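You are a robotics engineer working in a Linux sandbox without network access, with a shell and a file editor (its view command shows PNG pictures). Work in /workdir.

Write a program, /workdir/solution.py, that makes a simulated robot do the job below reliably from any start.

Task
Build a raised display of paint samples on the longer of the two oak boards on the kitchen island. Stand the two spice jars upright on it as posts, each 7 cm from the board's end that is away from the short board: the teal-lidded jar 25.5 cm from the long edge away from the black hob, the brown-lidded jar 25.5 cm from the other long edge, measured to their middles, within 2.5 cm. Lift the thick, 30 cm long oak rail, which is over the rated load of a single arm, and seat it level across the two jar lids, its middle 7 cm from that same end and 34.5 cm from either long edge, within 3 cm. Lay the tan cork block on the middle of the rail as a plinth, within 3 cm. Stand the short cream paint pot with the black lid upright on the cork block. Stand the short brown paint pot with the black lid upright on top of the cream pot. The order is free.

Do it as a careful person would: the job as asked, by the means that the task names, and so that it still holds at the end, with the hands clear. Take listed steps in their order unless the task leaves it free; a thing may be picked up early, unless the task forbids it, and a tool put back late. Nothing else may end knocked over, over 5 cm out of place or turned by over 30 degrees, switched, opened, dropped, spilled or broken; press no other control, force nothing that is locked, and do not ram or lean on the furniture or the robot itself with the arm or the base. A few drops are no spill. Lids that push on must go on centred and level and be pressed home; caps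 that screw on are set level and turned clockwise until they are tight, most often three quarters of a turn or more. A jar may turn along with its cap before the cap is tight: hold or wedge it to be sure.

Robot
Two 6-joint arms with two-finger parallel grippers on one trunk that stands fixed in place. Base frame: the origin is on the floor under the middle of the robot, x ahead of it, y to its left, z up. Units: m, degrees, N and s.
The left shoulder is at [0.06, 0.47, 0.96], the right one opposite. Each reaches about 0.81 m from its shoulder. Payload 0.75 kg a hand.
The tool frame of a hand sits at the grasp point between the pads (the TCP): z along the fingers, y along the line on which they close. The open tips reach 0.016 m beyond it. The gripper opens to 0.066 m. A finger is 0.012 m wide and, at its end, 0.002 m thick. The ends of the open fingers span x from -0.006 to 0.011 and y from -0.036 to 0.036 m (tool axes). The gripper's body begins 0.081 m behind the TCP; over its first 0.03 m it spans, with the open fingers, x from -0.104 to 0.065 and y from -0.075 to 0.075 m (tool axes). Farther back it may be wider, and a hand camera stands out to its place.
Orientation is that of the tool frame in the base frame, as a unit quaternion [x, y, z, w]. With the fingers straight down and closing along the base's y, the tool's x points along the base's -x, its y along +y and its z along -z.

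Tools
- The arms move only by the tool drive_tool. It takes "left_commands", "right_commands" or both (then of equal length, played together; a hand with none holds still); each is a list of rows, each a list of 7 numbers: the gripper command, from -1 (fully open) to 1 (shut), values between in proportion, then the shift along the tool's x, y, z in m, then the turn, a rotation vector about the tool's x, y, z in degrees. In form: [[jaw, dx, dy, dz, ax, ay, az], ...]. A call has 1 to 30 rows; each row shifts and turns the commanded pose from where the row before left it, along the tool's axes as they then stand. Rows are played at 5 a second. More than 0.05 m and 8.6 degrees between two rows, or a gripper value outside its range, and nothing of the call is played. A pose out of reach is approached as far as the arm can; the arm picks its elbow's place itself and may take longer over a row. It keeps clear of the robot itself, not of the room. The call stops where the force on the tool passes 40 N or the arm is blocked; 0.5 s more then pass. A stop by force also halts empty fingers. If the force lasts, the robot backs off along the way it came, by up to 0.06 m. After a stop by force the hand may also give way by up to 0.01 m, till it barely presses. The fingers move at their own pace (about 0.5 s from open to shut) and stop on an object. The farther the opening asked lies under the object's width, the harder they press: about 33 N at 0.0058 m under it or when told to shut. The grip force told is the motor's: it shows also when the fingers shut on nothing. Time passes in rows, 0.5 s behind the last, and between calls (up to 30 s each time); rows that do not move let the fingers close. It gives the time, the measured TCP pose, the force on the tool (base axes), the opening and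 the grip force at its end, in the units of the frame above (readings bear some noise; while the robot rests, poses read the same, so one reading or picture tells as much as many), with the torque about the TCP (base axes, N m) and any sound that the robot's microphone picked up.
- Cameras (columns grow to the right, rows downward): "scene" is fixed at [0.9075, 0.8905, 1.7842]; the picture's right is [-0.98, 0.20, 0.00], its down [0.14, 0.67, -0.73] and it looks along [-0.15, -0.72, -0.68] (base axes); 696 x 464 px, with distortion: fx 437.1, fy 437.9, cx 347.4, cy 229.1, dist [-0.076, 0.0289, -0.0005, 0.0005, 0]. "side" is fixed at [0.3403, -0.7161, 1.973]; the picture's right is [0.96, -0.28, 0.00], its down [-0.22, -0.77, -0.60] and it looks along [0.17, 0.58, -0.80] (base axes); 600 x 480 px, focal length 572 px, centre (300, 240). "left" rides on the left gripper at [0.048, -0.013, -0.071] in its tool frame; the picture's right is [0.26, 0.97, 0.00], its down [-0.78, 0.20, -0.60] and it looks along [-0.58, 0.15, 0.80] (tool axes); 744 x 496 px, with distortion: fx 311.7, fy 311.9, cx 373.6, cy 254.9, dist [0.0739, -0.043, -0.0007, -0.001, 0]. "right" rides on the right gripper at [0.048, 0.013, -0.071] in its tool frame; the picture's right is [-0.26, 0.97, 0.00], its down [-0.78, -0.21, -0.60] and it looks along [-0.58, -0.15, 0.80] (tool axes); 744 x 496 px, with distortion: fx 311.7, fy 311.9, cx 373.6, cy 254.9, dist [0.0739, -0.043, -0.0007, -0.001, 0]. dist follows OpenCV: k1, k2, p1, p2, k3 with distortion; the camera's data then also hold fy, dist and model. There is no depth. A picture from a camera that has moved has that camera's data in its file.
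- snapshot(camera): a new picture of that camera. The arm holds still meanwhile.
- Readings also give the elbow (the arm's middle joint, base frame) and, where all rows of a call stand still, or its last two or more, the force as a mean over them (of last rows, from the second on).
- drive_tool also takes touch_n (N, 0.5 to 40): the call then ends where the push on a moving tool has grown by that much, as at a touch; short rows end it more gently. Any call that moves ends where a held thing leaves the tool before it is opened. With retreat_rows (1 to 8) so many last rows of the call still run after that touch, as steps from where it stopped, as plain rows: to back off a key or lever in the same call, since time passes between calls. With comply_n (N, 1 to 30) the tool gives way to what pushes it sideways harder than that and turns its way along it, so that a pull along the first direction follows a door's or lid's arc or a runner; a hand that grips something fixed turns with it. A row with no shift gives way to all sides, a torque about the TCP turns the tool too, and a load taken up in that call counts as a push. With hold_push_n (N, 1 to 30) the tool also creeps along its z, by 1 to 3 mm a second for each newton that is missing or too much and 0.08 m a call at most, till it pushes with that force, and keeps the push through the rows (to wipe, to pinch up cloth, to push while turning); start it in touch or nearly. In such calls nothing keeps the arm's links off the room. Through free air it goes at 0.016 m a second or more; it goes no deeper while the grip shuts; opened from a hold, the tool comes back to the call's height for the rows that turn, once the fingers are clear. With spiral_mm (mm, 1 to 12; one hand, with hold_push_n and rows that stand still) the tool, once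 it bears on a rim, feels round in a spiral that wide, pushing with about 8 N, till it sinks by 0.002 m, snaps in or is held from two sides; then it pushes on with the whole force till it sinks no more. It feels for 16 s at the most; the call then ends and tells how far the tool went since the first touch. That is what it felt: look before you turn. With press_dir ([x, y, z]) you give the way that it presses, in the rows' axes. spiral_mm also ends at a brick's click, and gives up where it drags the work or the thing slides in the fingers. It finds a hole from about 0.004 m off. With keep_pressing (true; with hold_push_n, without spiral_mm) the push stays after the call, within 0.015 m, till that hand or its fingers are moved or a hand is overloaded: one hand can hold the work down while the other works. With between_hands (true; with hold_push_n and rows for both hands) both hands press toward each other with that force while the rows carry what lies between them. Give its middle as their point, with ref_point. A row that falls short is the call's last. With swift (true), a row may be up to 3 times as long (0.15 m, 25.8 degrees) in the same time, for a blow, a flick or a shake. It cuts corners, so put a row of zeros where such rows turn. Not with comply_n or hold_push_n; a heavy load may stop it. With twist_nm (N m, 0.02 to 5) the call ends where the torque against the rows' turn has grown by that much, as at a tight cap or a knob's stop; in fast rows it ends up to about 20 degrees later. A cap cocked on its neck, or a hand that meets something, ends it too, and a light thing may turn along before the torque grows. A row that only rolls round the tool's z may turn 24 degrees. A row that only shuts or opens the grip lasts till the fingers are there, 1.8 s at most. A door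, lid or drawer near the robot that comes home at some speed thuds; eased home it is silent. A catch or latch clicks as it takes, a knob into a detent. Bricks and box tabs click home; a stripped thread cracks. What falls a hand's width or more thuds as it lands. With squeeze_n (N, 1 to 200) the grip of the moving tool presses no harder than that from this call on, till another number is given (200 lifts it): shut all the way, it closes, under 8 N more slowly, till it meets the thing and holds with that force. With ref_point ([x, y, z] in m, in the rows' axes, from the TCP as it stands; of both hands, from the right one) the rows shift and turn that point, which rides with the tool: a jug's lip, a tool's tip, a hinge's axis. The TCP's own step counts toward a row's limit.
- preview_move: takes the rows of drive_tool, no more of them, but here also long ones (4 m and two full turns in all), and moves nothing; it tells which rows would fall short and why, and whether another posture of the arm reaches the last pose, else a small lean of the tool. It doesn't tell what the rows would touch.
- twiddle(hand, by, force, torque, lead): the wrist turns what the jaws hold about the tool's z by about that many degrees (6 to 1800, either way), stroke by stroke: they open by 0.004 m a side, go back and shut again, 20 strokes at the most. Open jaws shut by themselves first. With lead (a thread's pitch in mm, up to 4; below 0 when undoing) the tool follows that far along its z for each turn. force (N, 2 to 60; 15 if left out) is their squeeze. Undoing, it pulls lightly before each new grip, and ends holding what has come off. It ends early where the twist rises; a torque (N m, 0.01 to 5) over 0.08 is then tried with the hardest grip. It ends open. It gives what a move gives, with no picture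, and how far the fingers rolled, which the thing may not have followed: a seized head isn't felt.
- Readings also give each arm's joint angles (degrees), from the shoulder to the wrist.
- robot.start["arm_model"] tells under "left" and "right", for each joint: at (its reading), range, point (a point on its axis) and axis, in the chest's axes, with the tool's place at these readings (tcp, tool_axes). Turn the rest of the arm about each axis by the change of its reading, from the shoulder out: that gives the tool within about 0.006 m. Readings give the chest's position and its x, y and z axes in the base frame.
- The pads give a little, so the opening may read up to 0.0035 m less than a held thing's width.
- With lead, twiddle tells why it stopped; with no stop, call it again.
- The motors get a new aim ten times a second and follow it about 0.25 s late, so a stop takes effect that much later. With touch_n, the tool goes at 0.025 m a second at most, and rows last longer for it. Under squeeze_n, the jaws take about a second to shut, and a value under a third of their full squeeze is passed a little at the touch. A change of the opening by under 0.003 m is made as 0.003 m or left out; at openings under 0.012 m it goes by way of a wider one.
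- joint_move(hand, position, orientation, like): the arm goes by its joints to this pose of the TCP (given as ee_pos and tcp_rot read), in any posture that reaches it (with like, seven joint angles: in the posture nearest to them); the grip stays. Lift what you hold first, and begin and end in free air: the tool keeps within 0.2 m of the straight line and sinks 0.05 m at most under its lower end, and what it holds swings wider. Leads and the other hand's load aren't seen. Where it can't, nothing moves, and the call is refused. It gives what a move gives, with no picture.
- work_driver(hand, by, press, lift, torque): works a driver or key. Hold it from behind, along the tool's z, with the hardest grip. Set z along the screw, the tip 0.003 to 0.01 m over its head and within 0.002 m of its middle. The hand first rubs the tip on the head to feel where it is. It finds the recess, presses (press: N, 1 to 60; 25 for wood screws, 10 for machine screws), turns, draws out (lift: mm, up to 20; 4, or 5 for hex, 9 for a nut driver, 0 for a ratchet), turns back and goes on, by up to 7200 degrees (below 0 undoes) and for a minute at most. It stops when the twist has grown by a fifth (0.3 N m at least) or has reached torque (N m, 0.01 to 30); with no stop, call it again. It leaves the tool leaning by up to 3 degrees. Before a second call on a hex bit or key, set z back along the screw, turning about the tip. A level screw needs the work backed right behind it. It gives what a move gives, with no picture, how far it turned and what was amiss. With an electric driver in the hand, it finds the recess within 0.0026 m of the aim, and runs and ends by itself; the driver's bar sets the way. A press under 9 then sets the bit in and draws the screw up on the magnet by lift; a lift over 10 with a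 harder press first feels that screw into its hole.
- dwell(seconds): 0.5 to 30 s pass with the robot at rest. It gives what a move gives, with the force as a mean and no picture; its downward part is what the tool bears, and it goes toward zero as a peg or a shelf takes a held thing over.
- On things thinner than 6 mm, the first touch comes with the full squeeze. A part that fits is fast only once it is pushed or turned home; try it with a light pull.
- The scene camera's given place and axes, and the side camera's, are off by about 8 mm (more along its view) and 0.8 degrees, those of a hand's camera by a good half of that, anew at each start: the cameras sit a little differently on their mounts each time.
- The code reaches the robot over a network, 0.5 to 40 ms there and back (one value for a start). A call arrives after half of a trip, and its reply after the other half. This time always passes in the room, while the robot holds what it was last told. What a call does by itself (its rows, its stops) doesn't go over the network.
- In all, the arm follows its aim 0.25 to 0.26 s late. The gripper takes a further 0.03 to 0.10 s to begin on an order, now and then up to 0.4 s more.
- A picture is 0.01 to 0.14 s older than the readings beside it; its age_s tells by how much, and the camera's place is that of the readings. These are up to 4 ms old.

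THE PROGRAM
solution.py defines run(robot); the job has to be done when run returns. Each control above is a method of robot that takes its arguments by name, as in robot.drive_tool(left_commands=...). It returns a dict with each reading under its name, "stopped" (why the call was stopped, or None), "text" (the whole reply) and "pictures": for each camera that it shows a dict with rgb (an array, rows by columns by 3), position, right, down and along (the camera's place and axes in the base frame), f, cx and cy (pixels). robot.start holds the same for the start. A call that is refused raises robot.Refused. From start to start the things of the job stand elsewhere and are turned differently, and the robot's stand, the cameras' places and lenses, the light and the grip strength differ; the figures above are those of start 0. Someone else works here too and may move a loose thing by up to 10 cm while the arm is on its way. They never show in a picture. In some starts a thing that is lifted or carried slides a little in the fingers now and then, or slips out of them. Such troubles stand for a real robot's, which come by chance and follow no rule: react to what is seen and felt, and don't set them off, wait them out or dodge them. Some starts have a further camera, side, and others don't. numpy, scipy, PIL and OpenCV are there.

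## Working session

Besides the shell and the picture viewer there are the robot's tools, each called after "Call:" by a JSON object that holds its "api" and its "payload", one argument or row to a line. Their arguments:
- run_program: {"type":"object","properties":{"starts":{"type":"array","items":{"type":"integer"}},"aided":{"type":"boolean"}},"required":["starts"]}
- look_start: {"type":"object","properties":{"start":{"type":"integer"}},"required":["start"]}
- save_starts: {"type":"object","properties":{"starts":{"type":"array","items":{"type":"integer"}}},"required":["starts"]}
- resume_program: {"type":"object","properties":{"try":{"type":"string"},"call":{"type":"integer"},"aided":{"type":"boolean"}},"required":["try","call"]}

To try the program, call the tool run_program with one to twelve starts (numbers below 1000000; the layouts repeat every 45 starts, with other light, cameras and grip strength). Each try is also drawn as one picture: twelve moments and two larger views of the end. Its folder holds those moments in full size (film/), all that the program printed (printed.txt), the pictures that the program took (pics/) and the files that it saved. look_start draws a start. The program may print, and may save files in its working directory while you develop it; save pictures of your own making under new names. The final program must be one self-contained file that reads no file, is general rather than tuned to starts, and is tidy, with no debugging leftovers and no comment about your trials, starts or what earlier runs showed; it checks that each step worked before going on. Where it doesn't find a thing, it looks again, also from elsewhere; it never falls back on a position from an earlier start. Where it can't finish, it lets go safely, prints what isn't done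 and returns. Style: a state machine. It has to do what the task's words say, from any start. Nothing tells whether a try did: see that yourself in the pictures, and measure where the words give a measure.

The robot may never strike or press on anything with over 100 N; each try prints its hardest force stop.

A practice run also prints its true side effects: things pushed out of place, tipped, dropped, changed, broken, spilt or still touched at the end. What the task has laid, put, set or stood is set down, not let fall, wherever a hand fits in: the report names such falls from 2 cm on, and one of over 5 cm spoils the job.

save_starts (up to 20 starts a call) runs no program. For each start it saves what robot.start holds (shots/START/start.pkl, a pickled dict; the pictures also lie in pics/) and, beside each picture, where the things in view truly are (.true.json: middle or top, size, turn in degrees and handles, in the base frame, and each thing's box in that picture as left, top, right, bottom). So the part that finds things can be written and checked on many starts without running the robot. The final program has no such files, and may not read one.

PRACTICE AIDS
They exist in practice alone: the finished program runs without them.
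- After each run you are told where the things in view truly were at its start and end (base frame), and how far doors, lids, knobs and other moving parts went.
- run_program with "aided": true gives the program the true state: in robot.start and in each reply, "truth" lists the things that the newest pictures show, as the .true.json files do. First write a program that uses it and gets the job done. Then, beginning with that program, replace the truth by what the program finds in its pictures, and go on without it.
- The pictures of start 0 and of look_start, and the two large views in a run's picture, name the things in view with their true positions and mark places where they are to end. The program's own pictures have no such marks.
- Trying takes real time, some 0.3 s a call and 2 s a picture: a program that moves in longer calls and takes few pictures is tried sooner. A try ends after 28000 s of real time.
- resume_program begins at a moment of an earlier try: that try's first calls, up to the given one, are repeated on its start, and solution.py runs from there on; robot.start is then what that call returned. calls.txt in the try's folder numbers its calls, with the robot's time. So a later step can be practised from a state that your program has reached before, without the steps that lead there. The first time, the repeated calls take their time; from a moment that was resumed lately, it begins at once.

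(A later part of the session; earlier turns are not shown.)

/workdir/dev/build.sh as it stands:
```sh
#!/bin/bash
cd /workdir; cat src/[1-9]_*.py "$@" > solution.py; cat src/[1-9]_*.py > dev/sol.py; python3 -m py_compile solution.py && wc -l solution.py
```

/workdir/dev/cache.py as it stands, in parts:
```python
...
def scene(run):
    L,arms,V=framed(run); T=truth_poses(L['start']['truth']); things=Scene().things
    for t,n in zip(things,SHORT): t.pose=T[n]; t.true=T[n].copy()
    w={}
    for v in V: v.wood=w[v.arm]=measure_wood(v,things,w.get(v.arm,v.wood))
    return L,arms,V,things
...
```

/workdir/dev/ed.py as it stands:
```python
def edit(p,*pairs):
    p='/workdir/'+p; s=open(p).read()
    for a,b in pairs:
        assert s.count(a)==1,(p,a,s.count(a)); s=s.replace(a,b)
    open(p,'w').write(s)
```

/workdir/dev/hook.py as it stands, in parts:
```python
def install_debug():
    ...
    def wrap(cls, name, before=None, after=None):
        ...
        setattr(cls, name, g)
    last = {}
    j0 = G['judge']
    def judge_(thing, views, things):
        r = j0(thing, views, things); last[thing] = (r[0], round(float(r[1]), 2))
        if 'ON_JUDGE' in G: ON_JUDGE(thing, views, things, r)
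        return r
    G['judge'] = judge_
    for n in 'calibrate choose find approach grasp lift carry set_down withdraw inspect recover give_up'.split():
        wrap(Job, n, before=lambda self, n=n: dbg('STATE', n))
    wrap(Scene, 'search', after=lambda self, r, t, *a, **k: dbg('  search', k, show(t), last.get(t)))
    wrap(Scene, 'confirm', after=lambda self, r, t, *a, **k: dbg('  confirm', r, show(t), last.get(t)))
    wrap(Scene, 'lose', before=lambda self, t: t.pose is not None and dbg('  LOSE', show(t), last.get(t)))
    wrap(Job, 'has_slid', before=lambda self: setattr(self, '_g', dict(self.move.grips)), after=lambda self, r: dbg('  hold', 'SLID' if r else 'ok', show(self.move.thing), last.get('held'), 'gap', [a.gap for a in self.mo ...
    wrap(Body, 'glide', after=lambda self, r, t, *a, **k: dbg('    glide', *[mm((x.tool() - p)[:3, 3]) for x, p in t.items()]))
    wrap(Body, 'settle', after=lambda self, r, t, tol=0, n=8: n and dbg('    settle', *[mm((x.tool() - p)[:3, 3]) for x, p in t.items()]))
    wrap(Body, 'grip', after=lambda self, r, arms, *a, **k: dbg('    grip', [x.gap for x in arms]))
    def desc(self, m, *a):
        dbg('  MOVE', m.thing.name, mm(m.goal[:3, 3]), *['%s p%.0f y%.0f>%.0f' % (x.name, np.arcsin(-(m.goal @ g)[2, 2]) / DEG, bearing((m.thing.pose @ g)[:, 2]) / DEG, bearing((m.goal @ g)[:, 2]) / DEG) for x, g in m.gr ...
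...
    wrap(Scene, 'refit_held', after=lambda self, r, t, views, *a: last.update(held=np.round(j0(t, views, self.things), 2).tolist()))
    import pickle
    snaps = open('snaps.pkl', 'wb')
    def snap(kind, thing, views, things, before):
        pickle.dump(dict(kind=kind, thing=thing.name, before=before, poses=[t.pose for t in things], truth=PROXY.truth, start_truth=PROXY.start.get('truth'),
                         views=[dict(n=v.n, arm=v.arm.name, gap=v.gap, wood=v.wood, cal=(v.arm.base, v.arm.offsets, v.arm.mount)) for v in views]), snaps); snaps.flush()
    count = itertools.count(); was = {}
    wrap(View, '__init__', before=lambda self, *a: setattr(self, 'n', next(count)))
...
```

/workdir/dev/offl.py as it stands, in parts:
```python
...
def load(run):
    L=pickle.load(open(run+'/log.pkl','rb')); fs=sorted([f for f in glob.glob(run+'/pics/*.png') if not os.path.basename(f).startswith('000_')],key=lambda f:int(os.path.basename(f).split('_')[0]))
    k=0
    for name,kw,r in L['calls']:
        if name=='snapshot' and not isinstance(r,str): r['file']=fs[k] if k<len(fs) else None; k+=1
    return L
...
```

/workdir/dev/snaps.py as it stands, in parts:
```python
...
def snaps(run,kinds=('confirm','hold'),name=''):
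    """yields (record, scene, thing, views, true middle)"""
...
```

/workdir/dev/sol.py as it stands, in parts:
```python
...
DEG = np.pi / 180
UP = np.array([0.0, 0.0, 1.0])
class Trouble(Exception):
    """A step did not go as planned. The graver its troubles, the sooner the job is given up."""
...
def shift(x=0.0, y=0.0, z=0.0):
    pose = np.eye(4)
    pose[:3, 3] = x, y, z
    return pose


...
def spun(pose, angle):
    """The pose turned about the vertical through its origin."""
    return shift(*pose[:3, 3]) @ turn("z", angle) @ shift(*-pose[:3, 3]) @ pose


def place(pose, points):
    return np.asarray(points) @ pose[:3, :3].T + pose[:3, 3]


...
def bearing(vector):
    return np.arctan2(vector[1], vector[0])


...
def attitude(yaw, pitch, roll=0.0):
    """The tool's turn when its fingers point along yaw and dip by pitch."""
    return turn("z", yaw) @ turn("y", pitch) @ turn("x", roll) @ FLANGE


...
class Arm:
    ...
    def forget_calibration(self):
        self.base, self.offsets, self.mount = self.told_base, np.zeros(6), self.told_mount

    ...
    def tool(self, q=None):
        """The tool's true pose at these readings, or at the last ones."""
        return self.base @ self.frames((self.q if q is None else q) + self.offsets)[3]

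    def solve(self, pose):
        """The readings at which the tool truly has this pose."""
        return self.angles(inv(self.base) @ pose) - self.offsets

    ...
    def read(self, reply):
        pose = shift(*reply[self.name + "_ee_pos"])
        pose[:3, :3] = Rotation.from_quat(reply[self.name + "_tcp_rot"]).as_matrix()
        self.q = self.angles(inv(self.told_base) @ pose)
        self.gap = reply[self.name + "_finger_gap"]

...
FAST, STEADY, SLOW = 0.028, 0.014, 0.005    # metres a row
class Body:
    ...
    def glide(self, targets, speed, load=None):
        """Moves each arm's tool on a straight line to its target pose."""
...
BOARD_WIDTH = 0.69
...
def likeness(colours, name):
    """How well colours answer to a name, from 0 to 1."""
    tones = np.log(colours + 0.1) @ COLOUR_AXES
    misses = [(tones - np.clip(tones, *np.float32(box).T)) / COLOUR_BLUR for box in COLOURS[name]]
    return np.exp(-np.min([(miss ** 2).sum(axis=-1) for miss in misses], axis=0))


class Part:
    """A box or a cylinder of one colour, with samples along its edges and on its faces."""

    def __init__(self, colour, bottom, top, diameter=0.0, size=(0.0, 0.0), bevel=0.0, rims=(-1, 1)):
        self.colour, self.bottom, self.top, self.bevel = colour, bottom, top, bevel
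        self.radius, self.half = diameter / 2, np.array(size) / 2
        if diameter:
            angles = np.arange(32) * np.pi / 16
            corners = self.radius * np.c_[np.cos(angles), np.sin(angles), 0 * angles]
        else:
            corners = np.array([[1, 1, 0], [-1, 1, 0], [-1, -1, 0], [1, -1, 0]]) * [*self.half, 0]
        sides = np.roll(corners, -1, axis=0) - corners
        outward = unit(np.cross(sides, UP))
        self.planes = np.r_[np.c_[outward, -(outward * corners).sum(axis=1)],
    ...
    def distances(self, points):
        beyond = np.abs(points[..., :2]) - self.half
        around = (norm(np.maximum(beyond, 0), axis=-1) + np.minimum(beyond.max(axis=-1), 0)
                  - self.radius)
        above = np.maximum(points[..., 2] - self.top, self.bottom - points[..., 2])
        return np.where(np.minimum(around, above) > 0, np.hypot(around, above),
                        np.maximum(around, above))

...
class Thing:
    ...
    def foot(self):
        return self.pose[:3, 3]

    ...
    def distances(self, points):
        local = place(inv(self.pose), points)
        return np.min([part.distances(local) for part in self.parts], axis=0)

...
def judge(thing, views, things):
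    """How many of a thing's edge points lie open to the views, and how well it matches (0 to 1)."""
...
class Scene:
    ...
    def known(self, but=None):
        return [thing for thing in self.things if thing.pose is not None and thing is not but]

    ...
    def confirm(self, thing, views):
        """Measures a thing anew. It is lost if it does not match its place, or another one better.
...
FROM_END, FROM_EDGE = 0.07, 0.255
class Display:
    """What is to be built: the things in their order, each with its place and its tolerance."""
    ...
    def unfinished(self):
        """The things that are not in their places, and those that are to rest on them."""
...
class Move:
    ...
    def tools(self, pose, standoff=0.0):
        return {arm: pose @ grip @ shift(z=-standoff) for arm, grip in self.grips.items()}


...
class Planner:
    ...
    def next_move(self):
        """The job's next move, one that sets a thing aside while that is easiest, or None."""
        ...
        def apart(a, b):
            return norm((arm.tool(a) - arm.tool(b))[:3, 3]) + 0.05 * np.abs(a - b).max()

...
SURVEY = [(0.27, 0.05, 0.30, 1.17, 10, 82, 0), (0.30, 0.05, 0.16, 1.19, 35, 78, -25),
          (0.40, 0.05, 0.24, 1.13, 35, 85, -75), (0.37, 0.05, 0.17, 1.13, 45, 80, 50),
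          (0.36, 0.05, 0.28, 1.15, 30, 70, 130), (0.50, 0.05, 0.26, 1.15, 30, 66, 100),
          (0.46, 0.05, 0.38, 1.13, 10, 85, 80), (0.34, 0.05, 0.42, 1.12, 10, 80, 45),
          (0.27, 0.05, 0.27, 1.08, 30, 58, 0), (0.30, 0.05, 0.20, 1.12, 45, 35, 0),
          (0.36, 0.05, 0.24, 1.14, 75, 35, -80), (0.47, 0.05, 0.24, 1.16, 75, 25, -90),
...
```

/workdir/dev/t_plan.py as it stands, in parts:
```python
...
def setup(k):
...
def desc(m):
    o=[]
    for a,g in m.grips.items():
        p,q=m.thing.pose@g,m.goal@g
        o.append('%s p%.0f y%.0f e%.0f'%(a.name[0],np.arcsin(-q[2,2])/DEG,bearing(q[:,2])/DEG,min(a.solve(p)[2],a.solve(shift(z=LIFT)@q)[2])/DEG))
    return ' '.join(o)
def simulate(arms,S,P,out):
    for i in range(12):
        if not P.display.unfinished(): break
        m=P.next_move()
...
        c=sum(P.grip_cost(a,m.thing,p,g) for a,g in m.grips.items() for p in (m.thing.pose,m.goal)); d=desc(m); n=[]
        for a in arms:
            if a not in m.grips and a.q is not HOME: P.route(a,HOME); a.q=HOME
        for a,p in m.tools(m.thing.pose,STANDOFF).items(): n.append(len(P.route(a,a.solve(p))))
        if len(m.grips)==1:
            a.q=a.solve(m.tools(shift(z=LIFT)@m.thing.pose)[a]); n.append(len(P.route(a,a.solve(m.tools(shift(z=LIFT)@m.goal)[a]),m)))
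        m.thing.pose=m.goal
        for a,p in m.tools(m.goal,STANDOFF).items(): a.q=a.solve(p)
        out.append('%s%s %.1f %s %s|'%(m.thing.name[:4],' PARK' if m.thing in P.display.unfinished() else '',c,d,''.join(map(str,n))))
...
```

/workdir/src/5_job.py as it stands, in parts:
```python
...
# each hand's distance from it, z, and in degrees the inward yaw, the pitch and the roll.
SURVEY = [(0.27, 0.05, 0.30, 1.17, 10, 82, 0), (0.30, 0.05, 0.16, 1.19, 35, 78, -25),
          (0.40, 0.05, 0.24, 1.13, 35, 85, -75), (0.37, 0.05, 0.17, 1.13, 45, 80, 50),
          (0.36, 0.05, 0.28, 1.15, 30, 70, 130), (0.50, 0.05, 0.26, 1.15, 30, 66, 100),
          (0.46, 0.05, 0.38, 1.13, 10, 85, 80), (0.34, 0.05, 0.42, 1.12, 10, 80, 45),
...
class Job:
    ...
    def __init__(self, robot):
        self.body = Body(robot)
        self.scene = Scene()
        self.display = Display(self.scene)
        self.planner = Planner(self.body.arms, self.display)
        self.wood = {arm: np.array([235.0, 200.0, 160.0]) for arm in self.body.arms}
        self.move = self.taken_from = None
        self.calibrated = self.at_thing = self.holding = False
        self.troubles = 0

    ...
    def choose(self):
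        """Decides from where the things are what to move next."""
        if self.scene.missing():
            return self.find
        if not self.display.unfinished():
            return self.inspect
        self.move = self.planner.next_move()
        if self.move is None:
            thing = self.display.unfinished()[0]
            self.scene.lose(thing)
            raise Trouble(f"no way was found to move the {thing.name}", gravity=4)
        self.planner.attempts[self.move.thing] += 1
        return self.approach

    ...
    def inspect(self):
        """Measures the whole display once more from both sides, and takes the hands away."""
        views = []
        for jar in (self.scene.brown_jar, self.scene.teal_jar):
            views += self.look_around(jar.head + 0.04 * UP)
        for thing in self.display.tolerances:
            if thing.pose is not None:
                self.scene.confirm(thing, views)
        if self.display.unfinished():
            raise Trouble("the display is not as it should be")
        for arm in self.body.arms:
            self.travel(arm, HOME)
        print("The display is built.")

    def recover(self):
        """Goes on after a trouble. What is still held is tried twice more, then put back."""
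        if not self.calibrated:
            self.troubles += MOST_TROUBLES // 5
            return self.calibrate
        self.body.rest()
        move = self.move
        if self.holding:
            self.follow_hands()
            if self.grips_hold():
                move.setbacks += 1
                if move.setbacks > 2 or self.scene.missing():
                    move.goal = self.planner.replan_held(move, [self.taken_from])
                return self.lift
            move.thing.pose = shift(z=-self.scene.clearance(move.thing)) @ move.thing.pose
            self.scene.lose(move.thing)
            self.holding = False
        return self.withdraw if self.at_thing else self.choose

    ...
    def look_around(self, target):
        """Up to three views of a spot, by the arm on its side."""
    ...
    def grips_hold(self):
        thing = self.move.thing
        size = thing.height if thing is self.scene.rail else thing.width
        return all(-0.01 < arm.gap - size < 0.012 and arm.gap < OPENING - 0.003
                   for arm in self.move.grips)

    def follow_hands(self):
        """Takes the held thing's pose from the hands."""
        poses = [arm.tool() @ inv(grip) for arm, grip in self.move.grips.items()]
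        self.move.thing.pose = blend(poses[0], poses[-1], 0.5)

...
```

```bash
cd /workdir; python3 - <<'E'
import sys; sys.path.insert(0,'dev')
from ed import edit
edit('dev/hook.py',("wrap(Planner, 'next_move', after=desc)","wrap(Planner, 'next_move', after=lambda self, m: m and desc(self, m))"))
edit('dev/t_plan.py',("m=P.next_move(); c=","m=P.next_move()\n        if m is None: raise Trouble('no way: '+P.display.unfinished()[0].name)\n        c="))
E
bash dev/build.sh dev/hook.py dev/tail.py; for s in 62 64 65 66; do echo == $s; grep -E -A22 "PRINT TIP" runs/018_start$s/log.txt | grep -E "search.*(jar|pot) \[|MOVE" | cut -c1-140; done; grep -A32 "toppled': True} teal-lidded jar \[" runs/018_start65/log.txt | grep -E "hold|confirm" | cut -c1-150
```

```text
1724 solution.py
== 62
[96 145s]   search {'strictness': 1.4} teal-lidded jar [64.9 71.8 21.5] yaw 13 tilt 90.0 err [ 0.7  0.3 -0.5] truetilt 90 (301, 0.89)
== 64
[97 158s]   search {'strictness': 1.4} teal-lidded jar [ 56.2 155.2  21.5] yaw 21 tilt 90.0 err [ 3.   1.3 -0.5] truetilt 90 (269, 0.86)
[97 158s]   MOVE teal-lidded jar [111.5 210.   21.5] left p75 y21>180
[347 565s]   search {'strictness': 1.4} cream pot [257.9 185.6  20.2] yaw 22 tilt 90.0 err [-0.1 -0.7 -0.8] truetilt 88 (580, 0.35)
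== 65
[96 149s]   search {'strictness': 1.4} teal-lidded jar [ 77.2 120.7  21.5] yaw 105 tilt 90.0 err [-0.5  2.1 -0.5] truetilt 90 (308, 0.92)
[96 149s]   MOVE teal-lidded jar [63.4 90.   0. ] left p20 y-75>-59
[292 464s]   search {'strictness': 1.4} cream pot [196.  209.7  20.2] yaw -60 tilt 90.0 err [ 0.7  0.6 -0.8] truetilt 88 (530, 0.85)
[292 464s]   MOVE cream pot [224.  210.   20.2] left p90 y-175>90
== 66
[98 160s]   search {'strictness': 1.4} teal-lidded jar [ 29.4 135.6  21.5] yaw 103 tilt 90.0 err [-0.2  3.5 -0.5] truetilt 90 (289, 0.91)
[98 160s]   MOVE teal-lidded jar [63.1 90.   0. ] left p20 y-77>-56
```

```bash
cd /workdir/dev; cat > t_supp.py <<'E'
from snaps import *
rows=[]; rng=np.random.default_rng(0)
for run in sys.argv[2:]:
    for s,S,t,V,mid in snaps(run,('hold',)):
        if 'jar' in t.name or norm(t.foot[:2]-[.063,0])>.02: continue
        for u in ([S.teal_jar,S.brown_jar] if t is S.rail else [Display(S).supports[t]]):
            if u.pose is None: continue
            p=u.pose; n,m=judge(u,V,S.things); S.confirm(u,V); lost=u.pose is None; d=0 if lost else norm((u.pose-p)[:3,3])
            a=rng.uniform(0,7); u.pose=shift(.045*np.cos(a),.045*np.sin(a))@p; n2,m2=judge(u,V,S.things); u.pose=p
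            rows.append((u.name,n,m,lost,d*1000,n2,m2))
pickle.dump(rows,open(sys.argv[1],'wb'))
E
export OMP_NUM_THREADS=1; (timeout 570 python3 t_supp.py /tmp/a.pkl ../runs/015_* & timeout 570 python3 t_supp.py /tmp/b.pkl ../runs/016_* ; wait); python3 - <<'E'
from t_plan import *
R=pickle.load(open('/tmp/a.pkl','rb'))+pickle.load(open('/tmp/b.pkl','rb'))
for n in sorted({r[0] for r in R}):
    A=np.array([r[1:] for r in R if r[0]==n],float); seen=A[:,0]>=25
    print(n[:9],len(A),'pts',np.percentile(A[:,0],[0,50,100]),'match',np.percentile(A[seen,1],[0,10,50]) if seen.any() else '','lost',A[:,2].sum(),'shift',np.sort(A[:,3])[-3:],'| displaced',np.percentile(A[A[:,4]>=25,5],[50,90,100]))
arms=setup(0)[0]
for a in arms:
    a.forget_calibration(); print([round(a.solve(shift(x,m+a.side*y,z)@attitude(-a.side*yaw*DEG,p*DEG,a.side*r*DEG))[2]/DEG) for x,m,y,z,yaw,p,r in SURVEY])
E
grep LOSE ../runs/016_start44/log.txt | cut -c1-150
```

```text
brown-lid 46 pts [28.  55.5 90. ] match [0.17 0.59 0.7 ] lost 3.0 shift [ 8.01  8.08 11.49] | displaced [0.29 0.41 0.64]
cork bloc 46 pts [24.  45.5 65. ] match [0.37 0.5  0.69] lost 0.0 shift [3.21 3.26 4.21] | displaced [0.22 0.38 0.45]
cream pot 46 pts [ 0. 27. 66.] match [0.44 0.55 0.66] lost 0.0 shift [3.13 3.24 5.99] | displaced [0.1  0.21 0.24]
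[206 306s]   LOSE cream pot [167.3 158.7  -0.8] yaw 0 tilt 0.0 err [-82.  -14.7  -0.8] truetilt 0 (95, 0.87)Traceback (most recent call last):
  File "<stdin>", line 5, in <module>
    return _quantile_unchecked(
        a, q, axis, out, overwrite_input, method, keepdims, weights)
    return _ureduce(a,
                    func=_quantile_ureduce_func,
    ...<5 lines>...
                    overwrite_input=overwrite_input,
                    method=method)
    r = func(a, **kwargs)
    result = _quantile(arr,
                       quantiles=q,
    ...<2 lines>...
                       out=out,
                       weights=wgt)
    slices_having_nans = np.isnan(arr[-1, ...])
                                  ~~~^^^^^^^^^
IndexError: index -1 is out of bounds for axis 0 with size 0
```

```bash
cd /workdir/dev; python3 - <<'E'
from t_plan import *
arms=setup(0)[0]
def show(S):
  for a in arms:
    a.forget_calibration(); print([round(a.solve(shift(x,m+a.side*y,z)@attitude(-a.side*yaw*DEG,p*DEG,a.side*r*DEG))[2]/DEG) for x,m,y,z,yaw,p,r in S])
show(SURVEY)
F=[]
for r in glob.glob('../runs/01[3-6]_*'):
    c=[x[2] for x in load(r)['calls'][:64] if x[0]=='dwell'][:14]; F.append([[norm(d[h+'_wrist_force']) for d in c] for h in ('left','right')])
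print(np.max(F,0).round())
show([(0.30,0.05,0.18,1.18,35,76,-25),(0.38,0.05,0.26,1.13,35,82,-75),(0.36,0.05,0.20,1.13,45,77,50),(0.48,0.05,0.28,1.15,30,64,100),(0.44,.05,.38,1.13,10,83,80),(0.41,0.20,0.22,1.12,55,50,-150)])
E
```

```text
[92, 70, 73, 74, 92, 66, 68, 100, 126, 128, 111, 92, 103, 74]
[81, 45, 55, 52, 82, 52, 61, 97, 116, 117, 106, 89, 59, 104]
[[17. 20.  9. 21. 17. 22. 22. 16. 14.  8. 14. 17. 16. 20.]
 [17. 30. 14. 27. 20. 29. 24. 17. 15.  8. 15. 18. 26. 16.]]
[78, 82, 83, 75, 75, 103]
[58, 68, 67, 64, 69, 65]
```

```bash
cd /workdir; python3 - <<'E'
import sys; sys.path.insert(0,'dev')
from ed import edit
edit('src/5_job.py',("(0.30, 0.05, 0.16, 1.19, 35, 78, -25)","(0.30, 0.05, 0.18, 1.18, 35, 76, -25)"),
("(0.37, 0.05, 0.17, 1.13, 45, 80, 50)","(0.36, 0.05, 0.19, 1.13, 45, 78, 50)"),
("(0.50, 0.05, 0.26, 1.15, 30, 66, 100)","(0.49, 0.05, 0.27, 1.15, 30, 64, 100)"),
("self.calibrated = self.at_thing = self.holding = False","self.calibrated = self.at_thing = self.holding = self.in_doubt = False"),
("        if not self.display.unfinished():\n","        if self.in_doubt or not self.display.unfinished():\n"),
('''        """Measures the whole display once more from both sides, and takes the hands away."""
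        views = []
        for jar in (self.scene.brown_jar, self.scene.teal_jar):
            views += self.look_around(jar.head + 0.04 * UP)
        for thing in self.display.tolerances:
            if thing.pose is not None:
                self.scene.confirm(thing, views)
        if self.display.unfinished():
            raise Trouble("the display is not as it should be")
        for arm in self.body.arms:
''','''        """Measures what has been built once more, from both sides."""
        left, views = self.display.unfinished(), []
        for lid in [jar.head for jar in (self.scene.brown_jar, self.scene.teal_jar)]:
            views += self.look_around(lid + 0.04 * UP)
        for thing in self.display.tolerances:
            if thing.pose is not None and thing not in left:
                self.scene.confirm(thing, views)
        self.in_doubt = False
        if self.display.unfinished() != left:
            raise Trouble("the display is not as it was left")
        return self.choose if left else self.finish

    def finish(self):
        """Takes the hands away."""
        for arm in self.body.arms:
'''),
('''        if self.holding:
            self.follow_hands()
            if self.grips_hold():''','''        if self.holding:
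            self.in_doubt = True
            self.follow_hands()
            if self.grips_hold():'''))
edit('dev/hook.py',("inspect recover","inspect finish recover"))
E
grep -nE '^.{101,}$' src/*.py | cut -c5-
```

```text
1_arm.py:110:DRAG = np.array([0.0, 0.09, 0.05, 0.02, 0.02, 0.0]) * DEG         # and how much more for 1 N of load
3_things.py:61:    "oak": [((-0.45, 0.35), (-0.13, 0.1), (-0.12, 0.22)), ((-1.0, -0.3), (0.0, 0.23), (0.05, 0.42))],
3_things.py:318:        return self.known(but) + [last for thing, last in self.last_seen.items() if thing.pose is None]
3_things.py:356:                votes, voters = votes + seen * likeness(colours, thing.parts[0].colour), voters + seen
3_things.py:407:        """Fits a thing on its level, though the cameras' heights are a little off; gives the match."""
3_things.py:409:        slack = [[0, 0, 0.003, 0, 0, 0]] + (thing is self.rail) * [[0, 0, 0, *(DEG * before[:3, 1])]]
3_things.py:416:        thing.pose = shift(*(pose - before)[:2, 3]) @ spun(before, bearing(pose @ inv(before)[:, 0]))
4_plan.py:17:        """A thing's place. The posts give way to the drum by a little, so that the rail clears it."""
4_plan.py:28:        return shift(np.clip(clear, FROM_END - 0.008, FROM_END), side * (BOARD_WIDTH / 2 - FROM_EDGE))
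4_plan.py:228:        """Plans the rest of the job: gives the moves as far as they go, and the things left over."""
4_plan.py:243:        room = np.min([other.distances(spots + 0.02 * UP) for other in self.scene.known(thing)], axis=0)
4_plan.py:250:        return [thing.tipped(spot, yaw * DEG, tilt * DEG) for yaw, tilt in ways for spot in chosen[1:5]]
4_plan.py:288:        """The postures by which an arm gets to these joint angles, with the move's thing in hand."""
4_plan.py:303:            return all(map(is_clear, rng.permutation(np.linspace(a, b, int(apart(a, b) / 0.015) + 2))))
4_plan.py:307:            aside = rng.uniform([-0.08, -0.08, -0.05], [0.05, 0.08, 0.28]) - 0.1 * tool[:3, 2] * [1, 1, 0]
5_job.py:134:        self.body.glide(move.tools(shift(z=0.003) @ pose), SLOW, move.thing.weight / len(move.grips))
```

```bash
cd /workdir; python3 - <<'E'
import sys; sys.path.insert(0,'dev')
from ed import edit
edit('src/1_arm.py',("# and how much more for 1 N of load","# how much more for 1 N of load"))
edit('src/3_things.py',
('''    "oak": [((-0.45, 0.35), (-0.13, 0.1), (-0.12, 0.22)), ((''','''    "oak": [((-0.45, 0.35), (-0.13, 0.1), (-0.12, 0.22)),
            (('''),
('''        return self.known(but) + [last for thing, last in self.last_seen.items() if thing.pose is None]
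''','''        lost = [last for thing, last in self.last_seen.items() if thing.pose is None]
        return self.known(but) + lost
'''),
('''                votes, voters = votes + seen * likeness(colours, thing.parts[0].colour), voters + seen
''','''                votes = votes + seen * likeness(colours, thing.parts[0].colour)
                voters = voters + seen
'''),
("Fits a thing on its level, though the cameras' heights are a little off; gives the match.","Fits a thing on its level, with slack for the cameras' heights; gives the match."),
('''        slack = [[0, 0, 0.003, 0, 0, 0]] + (thing is self.rail) * [[0, 0, 0, *(DEG * before[:3, 1])]]
''','''        slack = [[0, 0, 0.003, 0, 0, 0]]
        if thing is self.rail:
            slack.append([0, 0, 0, *(DEG * before[:3, 1])])
'''),
('''        thing.pose = shift(*(pose - before)[:2, 3]) @ spun(before, bearing(pose @ inv(before)[:, 0]))
''','''        yaw = bearing(pose @ inv(before)[:, 0])
        thing.pose = shift(*(pose - before)[:2, 3]) @ spun(before, yaw)
'''),
('''    """A box or a cylinder of one colour, with samples along its edges and on its faces."""
''','''    """A box or a cylinder of one colour, with samples along its edges and on its faces.

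    Its edges are rounded by bevel; rims tells whether its lower (-1) and upper (1) rim show.
    """
'''))
edit('src/4_plan.py',
("A thing's place. The posts give way to the drum by a little, so that the rail clears it.","A thing's place. The posts give way by a little, so that the rail clears the drum."),
('''        return shift(np.clip(clear, FROM_END - 0.008, FROM_END), side * (BOARD_WIDTH / 2 - FROM_EDGE))
''','''        return shift(np.clip(clear, FROM_END - 0.008, FROM_END),
                     side * (BOARD_WIDTH / 2 - FROM_EDGE))
'''),
("Plans the rest of the job: gives the moves as far as they go, and the things left over.","Plans the rest of the job; gives the moves as far as they go, and what is left over."),
('''        room = np.min([other.distances(spots + 0.02 * UP) for other in self.scene.known(thing)], axis=0)
''','''        others = self.scene.known(thing)
        room = np.min([other.distances(spots + 0.02 * UP) for other in others], axis=0)
'''),
('''tilt * DEG) for yaw, tilt in ways for spot''','''tilt * DEG)
                for yaw, tilt in ways for spot'''),
("The postures by which an arm gets to these joint angles, with the move's thing in hand.","The postures by which an arm gets to these joint angles, holding the move's thing."),
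('''            return all(map(is_clear, rng.permutation(np.linspace(a, b, int(apart(a, b) / 0.015) + 2))))
''','''            postures = np.linspace(a, b, int(apart(a, b) / 0.015) + 2)
            return all(map(is_clear, rng.permutation(postures)))
'''),
('''            aside = rng.uniform([-0.08, -0.08, -0.05], [0.05, 0.08, 0.28]) - 0.1 * tool[:3, 2] * [1, 1, 0]
''','''            back = tool[:3, 2] * [-0.1, -0.1, 0]
            aside = back + rng.uniform([-0.08, -0.08, -0.05], [0.05, 0.08, 0.28])
'''))
edit('src/5_job.py',('''        self.body.glide(move.tools(shift(z=0.003) @ pose), SLOW, move.thing.weight / len(move.grips))
''','''        load = move.thing.weight / len(move.grips)
        self.body.glide(move.tools(shift(z=0.003) @ pose), SLOW, load)
'''))
E
bash dev/build.sh dev/hook.py dev/tail.py; grep -nE '^.{101,}$' src/*.py; python3 -m pyflakes dev/sol.py 2>&1 | head; python3 - <<'E'
import re,collections
s=open('/workdir/dev/sol.py').read()
names=set(re.findall(r'def (\w+)',s))|set(re.findall(r'^([A-Z_]+)\b',s,re.M))|set(re.findall(r'self\.(\w+)',s))
print([n for n in names if len(re.findall(r'\b'+n+r'\b',s))<2])
E
```

```text
1745 solution.py
python3.13: No module named pyflakes
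[]
```

Call:
{"api": "run_program", "payload": {
  "starts": [90,91,93,94,96,98,100,103,105,108,110,112],
  "aided": true
}}

```text
start 90: the program ran to its end; ended at 549 s after 356 calls; force stops 0; side effects: none; picture: runs/019_start90/film.png
truly, at the start (base frame, m): spice jar middle [0.39, 0.25, 0.954], turned -180.0 degrees; long oak board top [0.884, 0.05, 0.904], turned -180.0 degrees; spice jar middle [0.39, -0.17, 0.954], turned -180.0 degrees; oak plinth rail middle [0.57, 0.04, 1.034], turned -90.0 degrees; cork sanding block middle [0.4, 0.34, 0.918], turned -180.0 degrees; cream touch-up paint pot middle [0.461, 0.194, 0.928], turned -26.0 degrees; brown touch-up paint pot middle [0.41, -0.26, 0.928], turned -180.0 degrees; lid middle [0.39, 0.25, 0.998], turned 180.0 degrees; lid middle [0.39, -0.17, 0.998], turned 180.0 degrees; white cable drum middle [0.57, 0.04, 0.959], turned 180.0 degrees
truly, at the end (base frame, m): spice jar middle [0.413, 0.126, 0.954], turned -171.0 degrees; long oak board top [0.884, 0.05, 0.904], turned -180.0 degrees; spice jar middle [0.409, -0.055, 0.954], turned 172.0 degrees; oak plinth rail middle [0.414, 0.037, 1.027], turned -89.0 degrees; cork sanding block middle [0.415, 0.035, 1.061], turned 90.0 degrees; cream touch-up paint pot middle [0.414, 0.036, 1.099], turned 33.0 degrees; brown touch-up paint pot middle [0.415, 0.04, 1.147], turned 174.0 degrees; lid middle [0.413, 0.126, 0.998], turned -171.0 degrees; lid middle [0.409, -0.055, 0.998], turned 172.0 degrees
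The display is built.

start 91: the program ran to its end; ended at 440 s after 290 calls; force stops 0; side effects: none; picture: runs/019_start91/film.png
truly, at the start (base frame, m): spice jar middle [0.39, 0.25, 0.954], turned 180.0 degrees; long oak board top [0.884, 0.05, 0.904], turned 180.0 degrees; spice jar middle [0.39, -0.17, 0.954], turned 180.0 degrees; oak plinth rail middle [0.57, 0.04, 1.034], turned -90.0 degrees; cork sanding block middle [0.4, 0.34, 0.918], turned 180.0 degrees; cream touch-up paint pot middle [0.553, 0.335, 0.928], turned 159.0 degrees; brown touch-up paint pot middle [0.41, -0.26, 0.928], turned 180.0 degrees; lid middle [0.39, 0.25, 0.998], turned 180.0 degrees; lid middle [0.39, -0.17, 0.998], turned 180.0 degrees; white cable drum middle [0.57, 0.04, 0.959], turned 180.0 degrees
truly, at the end (base frame, m): spice jar middle [0.411, 0.127, 0.954], turned 170.0 degrees; long oak board top [0.884, 0.05, 0.904], turned -180.0 degrees; spice jar middle [0.41, -0.053, 0.954], turned 176.0 degrees; oak plinth rail middle [0.408, 0.039, 1.027], turned -89.0 degrees; cork sanding block middle [0.408, 0.038, 1.061], turned 90.0 degrees; cream touch-up paint pot middle [0.407, 0.041, 1.099], turned 155.0 degrees; brown touch-up paint pot middle [0.407, 0.041, 1.147], turned -171.0 degrees; lid middle [0.411, 0.127, 0.998], turned 170.0 degrees; lid middle [0.41, -0.053, 0.998], turned 176.0 degrees
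The display is built.

start 93: the program ran to its end; ended at 482 s after 304 calls; force stops 0; side effects: none; picture: runs/019_start93/film.png
truly, at the start (base frame, m): spice jar middle [0.44, 0.3, 0.954], turned -180.0 degrees; long oak board top [0.934, 0.1, 0.904], turned -180.0 degrees; spice jar middle [0.44, -0.12, 0.954], turned -180.0 degrees; oak plinth rail middle [0.62, 0.09, 1.034], turned -90.0 degrees; cork sanding block middle [0.45, 0.39, 0.918], turned -180.0 degrees; cream touch-up paint pot middle [0.574, 0.227, 0.928], turned 89.0 degrees; brown touch-up paint pot middle [0.46, -0.21, 0.928], turned -180.0 degrees; lid middle [0.44, 0.3, 0.998], turned 180.0 degrees; lid middle [0.44, -0.12, 0.998], turned 180.0 degrees; white cable drum middle [0.62, 0.09, 0.959], turned 180.0 degrees
truly, at the end (base frame, m): spice jar middle [0.461, 0.177, 0.954], turned 167.0 degrees; long oak board top [0.934, 0.1, 0.904], turned -180.0 degrees; spice jar middle [0.462, -0.002, 0.954], turned 171.0 degrees; oak plinth rail middle [0.463, 0.089, 1.027], turned -88.0 degrees; cork sanding block middle [0.465, 0.086, 1.061], turned 89.0 degrees; cream touch-up paint pot middle [0.464, 0.088, 1.099], turned 145.0 degrees; brown touch-up paint pot middle [0.464, 0.088, 1.147], turned -174.0 degrees; lid middle [0.461, 0.177, 0.998], turned 167.0 degrees
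The display is built.

start 94: the program ran to its end; ended at 561 s after 351 calls; force stops 0; side effects: none; picture: runs/019_start94/film.png
truly, at the start (base frame, m): spice jar middle [0.39, 0.25, 0.954], turned 180.0 degrees; long oak board top [0.884, 0.05, 0.904], turned 180.0 degrees; spice jar middle [0.39, -0.17, 0.954], turned 180.0 degrees; oak plinth rail middle [0.57, 0.04, 1.034], turned -90.0 degrees; cork sanding block middle [0.4, 0.34, 0.918], turned 180.0 degrees; cream touch-up paint pot middle [0.579, 0.316, 0.928], turned 101.0 degrees; brown touch-up paint pot middle [0.41, -0.26, 0.928], turned 180.0 degrees; lid middle [0.39, 0.25, 0.998], turned 180.0 degrees; lid middle [0.39, -0.17, 0.998], turned 180.0 degrees; white cable drum middle [0.57, 0.04, 0.959], turned 180.0 degrees
truly, at the end (base frame, m): spice jar middle [0.412, 0.126, 0.954], turned 171.0 degrees; long oak board top [0.884, 0.05, 0.904], turned 180.0 degrees; spice jar middle [0.412, -0.051, 0.954], turned 180.0 degrees; oak plinth rail middle [0.413, 0.039, 1.027], turned -89.0 degrees; cork sanding block middle [0.414, 0.038, 1.061], turned 90.0 degrees; cream touch-up paint pot middle [0.416, 0.036, 1.099], turned 84.0 degrees; brown touch-up paint pot middle [0.415, 0.037, 1.147], turned -130.0 degrees; lid middle [0.412, 0.126, 0.998], turned 171.0 degrees; lid middle [0.412, -0.051, 0.998], turned 180.0 degrees
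truly, parts that move: right island door turns from 0 (shut) to 100 (open) degrees: 0 at the start, 0 to 0 on the way, 0 at the end
Trouble in carry: stopped in row 7 (right hand): the held thing left the tool; the commanded pose is now the measured one
The display is built.

start 96: the program ran to its end; ended at 454 s after 301 calls; force stops 0; side effects: none; picture: runs/019_start96/film.png
truly, at the start (base frame, m): spice jar middle [0.39, 0.2, 0.954], turned 180.0 degrees; long oak board top [0.884, 0.0, 0.904], turned 180.0 degrees; spice jar middle [0.39, -0.22, 0.954], turned 180.0 degrees; oak plinth rail middle [0.57, -0.01, 1.034], turned -90.0 degrees; cork sanding block middle [0.4, 0.29, 0.918], turned 180.0 degrees; cream touch-up paint pot middle [0.55, 0.265, 0.928], turned -9.0 degrees; brown touch-up paint pot middle [0.41, -0.31, 0.928], turned 180.0 degrees; lid middle [0.39, 0.2, 0.998], turned 180.0 degrees; lid middle [0.39, -0.22, 0.998], turned 180.0 degrees; white cable drum middle [0.57, -0.01, 0.959], turned 180.0 degrees
truly, at the end (base frame, m): spice jar middle [0.412, 0.076, 0.954], turned 172.0 degrees; long oak board top [0.884, 0.0, 0.904], turned -180.0 degrees; spice jar middle [0.413, -0.1, 0.954], turned -155.0 degrees; oak plinth rail middle [0.411, -0.011, 1.027], turned -88.0 degrees; cork sanding block middle [0.411, -0.012, 1.061], turned 89.0 degrees; cream touch-up paint pot middle [0.414, -0.009, 1.099], turned -10.0 degrees; brown touch-up paint pot middle [0.416, -0.008, 1.147], turned -137.0 degrees; lid middle [0.413, -0.1, 0.998], turned -155.0 degrees; lid middle [0.412, 0.076, 0.998], turned 172.0 degrees
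The display is built.

start 98: the program ran to its end; ended at 545 s after 345 calls; force stops 0; side effects: none; picture: runs/019_start98/film.png
truly, at the start (base frame, m): spice jar middle [0.39, 0.25, 0.954], turned 180.0 degrees; long oak board top [0.884, 0.05, 0.904], turned 180.0 degrees; spice jar middle [0.39, -0.17, 0.954], turned 180.0 degrees; oak plinth rail middle [0.57, 0.04, 1.034], turned -90.0 degrees; cork sanding block middle [0.4, 0.34, 0.918], turned 180.0 degrees; cream touch-up paint pot middle [0.446, 0.178, 0.928], turned -84.0 degrees; brown touch-up paint pot middle [0.41, -0.26, 0.928], turned 180.0 degrees; lid middle [0.39, 0.25, 0.998], turned 180.0 degrees; lid middle [0.39, -0.17, 0.998], turned 180.0 degrees; white cable drum middle [0.57, 0.04, 0.959], turned 180.0 degrees
truly, at the end (base frame, m): spice jar middle [0.411, 0.128, 0.954], turned 169.0 degrees; long oak board top [0.884, 0.05, 0.904], turned -180.0 degrees; spice jar middle [0.411, -0.053, 0.954], turned 173.0 degrees; oak plinth rail middle [0.414, 0.04, 1.027], turned -89.0 degrees; cork sanding block middle [0.415, 0.038, 1.061], turned 90.0 degrees; cream touch-up paint pot middle [0.414, 0.041, 1.099], turned 91.0 degrees; brown touch-up paint pot middle [0.416, 0.042, 1.147], turned -171.0 degrees; lid middle [0.411, 0.128, 0.998], turned 169.0 degrees; lid middle [0.411, -0.053, 0.998], turned 173.0 degrees
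The display is built.

start 100: the program ran to its end; ended at 926 s after 451 calls; force stops 0; side effects: touch up14 tipped; picture: runs/019_start100/film.png
truly, at the start (base frame, m): spice jar middle [0.39, 0.25, 0.954], turned 180.0 degrees; long oak board top [0.884, 0.05, 0.904], turned 180.0 degrees; spice jar middle [0.39, -0.17, 0.954], turned 180.0 degrees; oak plinth rail middle [0.57, 0.04, 1.034], turned -90.0 degrees; cork sanding block middle [0.4, 0.34, 0.918], turned 180.0 degrees; cream touch-up paint pot middle [0.498, 0.19, 0.928], turned -161.0 degrees; brown touch-up paint pot middle [0.41, -0.26, 0.928], turned 180.0 degrees; lid middle [0.39, 0.25, 0.998], turned 180.0 degrees; lid middle [0.39, -0.17, 0.998], turned 180.0 degrees; white cable drum middle [0.57, 0.04, 0.959], turned 180.0 degrees
truly, at the end (base frame, m): spice jar middle [0.412, 0.128, 0.954], turned 178.0 degrees; long oak board top [0.884, 0.05, 0.904], turned 180.0 degrees; spice jar middle [0.412, -0.055, 0.954], turned 170.0 degrees; oak plinth rail middle [0.411, 0.038, 1.027], turned -89.0 degrees; cork sanding block middle [0.413, 0.036, 1.061], turned 89.0 degrees; cream touch-up paint pot middle [0.412, 0.037, 1.099], turned -118.0 degrees; brown touch-up paint pot middle [0.409, -0.256, 0.925], turned 148.0 degrees; lid middle [0.412, 0.128, 0.998], turned 178.0 degrees; lid middle [0.412, -0.055, 0.998], turned 170.0 degrees
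Trouble in carry: stopped in row 7 (right hand): the held thing left the tool; the commanded pose is now the measured one
Trouble in find: the brown pot is nowhere to be seen
Trouble in find: the brown pot is nowhere to be seen
Trouble in find: the brown pot is nowhere to be seen
Not done: placing the brown pot

start 103: the program ran to its end; ended at 457 s after 292 calls; force stops 0; side effects: none; picture: runs/019_start103/film.png
truly, at the start (base frame, m): spice jar middle [0.39, 0.3, 0.954], turned 180.0 degrees; long oak board top [0.884, 0.1, 0.904], turned -180.0 degrees; spice jar middle [0.39, -0.12, 0.954], turned 180.0 degrees; oak plinth rail middle [0.57, 0.09, 1.034], turned -90.0 degrees; cork sanding block middle [0.4, 0.39, 0.918], turned -180.0 degrees; cream touch-up paint pot middle [0.464, 0.259, 0.928], turned 100.0 degrees; brown touch-up paint pot middle [0.41, -0.21, 0.928], turned -180.0 degrees; lid middle [0.39, 0.3, 0.998], turned 180.0 degrees; lid middle [0.39, -0.12, 0.998], turned 180.0 degrees; white cable drum middle [0.57, 0.09, 0.959], turned 180.0 degrees
truly, at the end (base frame, m): spice jar middle [0.413, 0.175, 0.954], turned 167.0 degrees; long oak board top [0.884, 0.1, 0.904], turned 180.0 degrees; spice jar middle [0.412, -0.003, 0.954], turned 171.0 degrees; oak plinth rail middle [0.411, 0.088, 1.027], turned -89.0 degrees; cork sanding block middle [0.413, 0.088, 1.061], turned 90.0 degrees; cream touch-up paint pot middle [0.413, 0.087, 1.099], turned 127.0 degrees; brown touch-up paint pot middle [0.415, 0.086, 1.147], turned -143.0 degrees; lid middle [0.413, 0.175, 0.998], turned 167.0 degrees
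The display is built.

start 105: the program ran to its end; ended at 367 s after 227 calls; force stops 0; side effects: none; picture: runs/019_start105/film.png
truly, at the start (base frame, m): spice jar middle [0.39, 0.25, 0.954], turned 180.0 degrees; long oak board top [0.884, 0.05, 0.904], turned 180.0 degrees; spice jar middle [0.39, -0.17, 0.954], turned 180.0 degrees; oak plinth rail middle [0.57, 0.04, 1.034], turned -90.0 degrees; cork sanding block middle [0.4, 0.34, 0.918], turned 180.0 degrees; cream touch-up paint pot middle [0.546, 0.331, 0.928], turned 53.0 degrees; brown touch-up paint pot middle [0.41, -0.26, 0.928], turned 180.0 degrees; lid middle [0.39, 0.25, 0.998], turned 180.0 degrees; lid middle [0.39, -0.17, 0.998], turned 180.0 degrees; white cable drum middle [0.57, 0.04, 0.959], turned 180.0 degrees
truly, at the end (base frame, m): spice jar middle [0.413, 0.128, 0.954], turned 172.0 degrees; long oak board top [0.884, 0.05, 0.904], turned -180.0 degrees; spice jar middle [0.411, -0.052, 0.954], turned 175.0 degrees; oak plinth rail middle [0.414, 0.039, 1.027], turned -90.0 degrees; cork sanding block middle [0.468, 0.267, 0.918], turned -179.0 degrees; cream touch-up paint pot middle [0.546, 0.331, 0.928], turned 53.0 degrees; brown touch-up paint pot middle [0.41, -0.26, 0.928], turned -180.0 degrees; lid middle [0.413, 0.128, 0.998], turned 172.0 degrees; lid middle [0.411, -0.052, 0.998], turned 175.0 degrees
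Trouble in choose: no way was found to move the cork block
Trouble in choose: no way was found to move the cork block
Trouble in choose: no way was found to move the cork block
Trouble in choose: no way was found to move the cork block
Trouble in choose: no way was found to move the cork block
Not done: placing the cork block, placing the cream pot, placing the brown pot

start 108: the program ran to its end; ended at 456 s after 299 calls; force stops 0; side effects: none; picture: runs/019_start108/film.png
truly, at the start (base frame, m): spice jar middle [0.39, 0.2, 0.954], turned -180.0 degrees; long oak board top [0.884, 0.0, 0.904], turned -180.0 degrees; spice jar middle [0.39, -0.22, 0.954], turned -180.0 degrees; oak plinth rail middle [0.57, -0.01, 1.034], turned -90.0 degrees; cork sanding block middle [0.4, 0.29, 0.918], turned -180.0 degrees; cream touch-up paint pot middle [0.484, 0.17, 0.928], turned -88.0 degrees; brown touch-up paint pot middle [0.41, -0.31, 0.928], turned -180.0 degrees; lid middle [0.39, -0.22, 0.998], turned 180.0 degrees; lid middle [0.39, 0.2, 0.998], turned 180.0 degrees
truly, at the end (base frame, m): spice jar middle [0.412, 0.077, 0.954], turned 172.0 degrees; long oak board top [0.884, 0.0, 0.904], turned -180.0 degrees; spice jar middle [0.412, -0.101, 0.954], turned -156.0 degrees; oak plinth rail middle [0.415, -0.012, 1.027], turned -88.0 degrees; cork sanding block middle [0.416, -0.015, 1.061], turned 89.0 degrees; cream touch-up paint pot middle [0.415, -0.014, 1.099], turned -77.0 degrees; brown touch-up paint pot middle [0.414, -0.016, 1.147], turned -123.0 degrees; lid middle [0.412, -0.101, 0.998], turned -156.0 degrees; lid middle [0.412, 0.077, 0.998], turned 172.0 degrees
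The display is built.

start 110: the program ran to its end; ended at 446 s after 284 calls; force stops 0; side effects: none; picture: runs/019_start110/film.png
truly, at the start (base frame, m): spice jar middle [0.39, 0.25, 0.954], turned 180.0 degrees; long oak board top [0.884, 0.05, 0.904], turned 180.0 degrees; spice jar middle [0.39, -0.17, 0.954], turned 180.0 degrees; oak plinth rail middle [0.57, 0.04, 1.034], turned -90.0 degrees; cork sanding block middle [0.4, 0.34, 0.918], turned 180.0 degrees; cream touch-up paint pot middle [0.541, 0.24, 0.928], turned 116.0 degrees; brown touch-up paint pot middle [0.41, -0.26, 0.928], turned 180.0 degrees; lid middle [0.39, 0.25, 0.998], turned 180.0 degrees; lid middle [0.39, -0.17, 0.998], turned 180.0 degrees; white cable drum middle [0.57, 0.04, 0.959], turned 180.0 degrees
truly, at the end (base frame, m): spice jar middle [0.411, 0.125, 0.954], turned 172.0 degrees; long oak board top [0.884, 0.05, 0.904], turned 180.0 degrees; spice jar middle [0.413, -0.052, 0.954], turned 173.0 degrees; oak plinth rail middle [0.413, 0.038, 1.027], turned -88.0 degrees; cork sanding block middle [0.413, 0.036, 1.061], turned 90.0 degrees; cream touch-up paint pot middle [0.412, 0.035, 1.099], turned 120.0 degrees; brown touch-up paint pot middle [0.413, 0.037, 1.147], turned -171.0 degrees; lid middle [0.411, 0.125, 0.998], turned 172.0 degrees; lid middle [0.413, -0.052, 0.998], turned 173.0 degrees
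The display is built.

start 112: the program ran to its end; ended at 455 s after 306 calls; force stops 0; side effects: none; picture: runs/019_start112/film.png
truly, at the start (base frame, m): spice jar middle [0.39, 0.25, 0.954], turned -180.0 degrees; long oak board top [0.884, 0.05, 0.904], turned -180.0 degrees; spice jar middle [0.39, -0.17, 0.954], turned -180.0 degrees; oak plinth rail middle [0.57, 0.04, 1.034], turned -90.0 degrees; cork sanding block middle [0.4, 0.34, 0.918], turned -180.0 degrees; cream touch-up paint pot middle [0.57, 0.266, 0.928], turned -145.0 degrees; brown touch-up paint pot middle [0.41, -0.26, 0.928], turned -180.0 degrees; lid middle [0.39, 0.25, 0.998], turned 180.0 degrees; lid middle [0.39, -0.17, 0.998], turned 180.0 degrees; white cable drum middle [0.57, 0.04, 0.959], turned 180.0 degrees
truly, at the end (base frame, m): spice jar middle [0.411, 0.129, 0.954], turned 170.0 degrees; long oak board top [0.884, 0.05, 0.904], turned 180.0 degrees; spice jar middle [0.412, -0.053, 0.954], turned 178.0 degrees; oak plinth rail middle [0.409, 0.041, 1.027], turned -88.0 degrees; cork sanding block middle [0.414, 0.039, 1.061], turned 91.0 degrees; cream touch-up paint pot middle [0.414, 0.041, 1.099], turned -161.0 degrees; brown touch-up paint pot middle [0.414, 0.04, 1.147], turned -141.0 degrees; lid middle [0.411, 0.129, 0.998], turned 170.0 degrees; lid middle [0.412, -0.053, 0.998], turned 178.0 degrees
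truly, parts that move: right island door turns from 0 (shut) to 100 (open) degrees: 0 at the start, 0 to 0 on the way, 0 at the end
The display is built.
```

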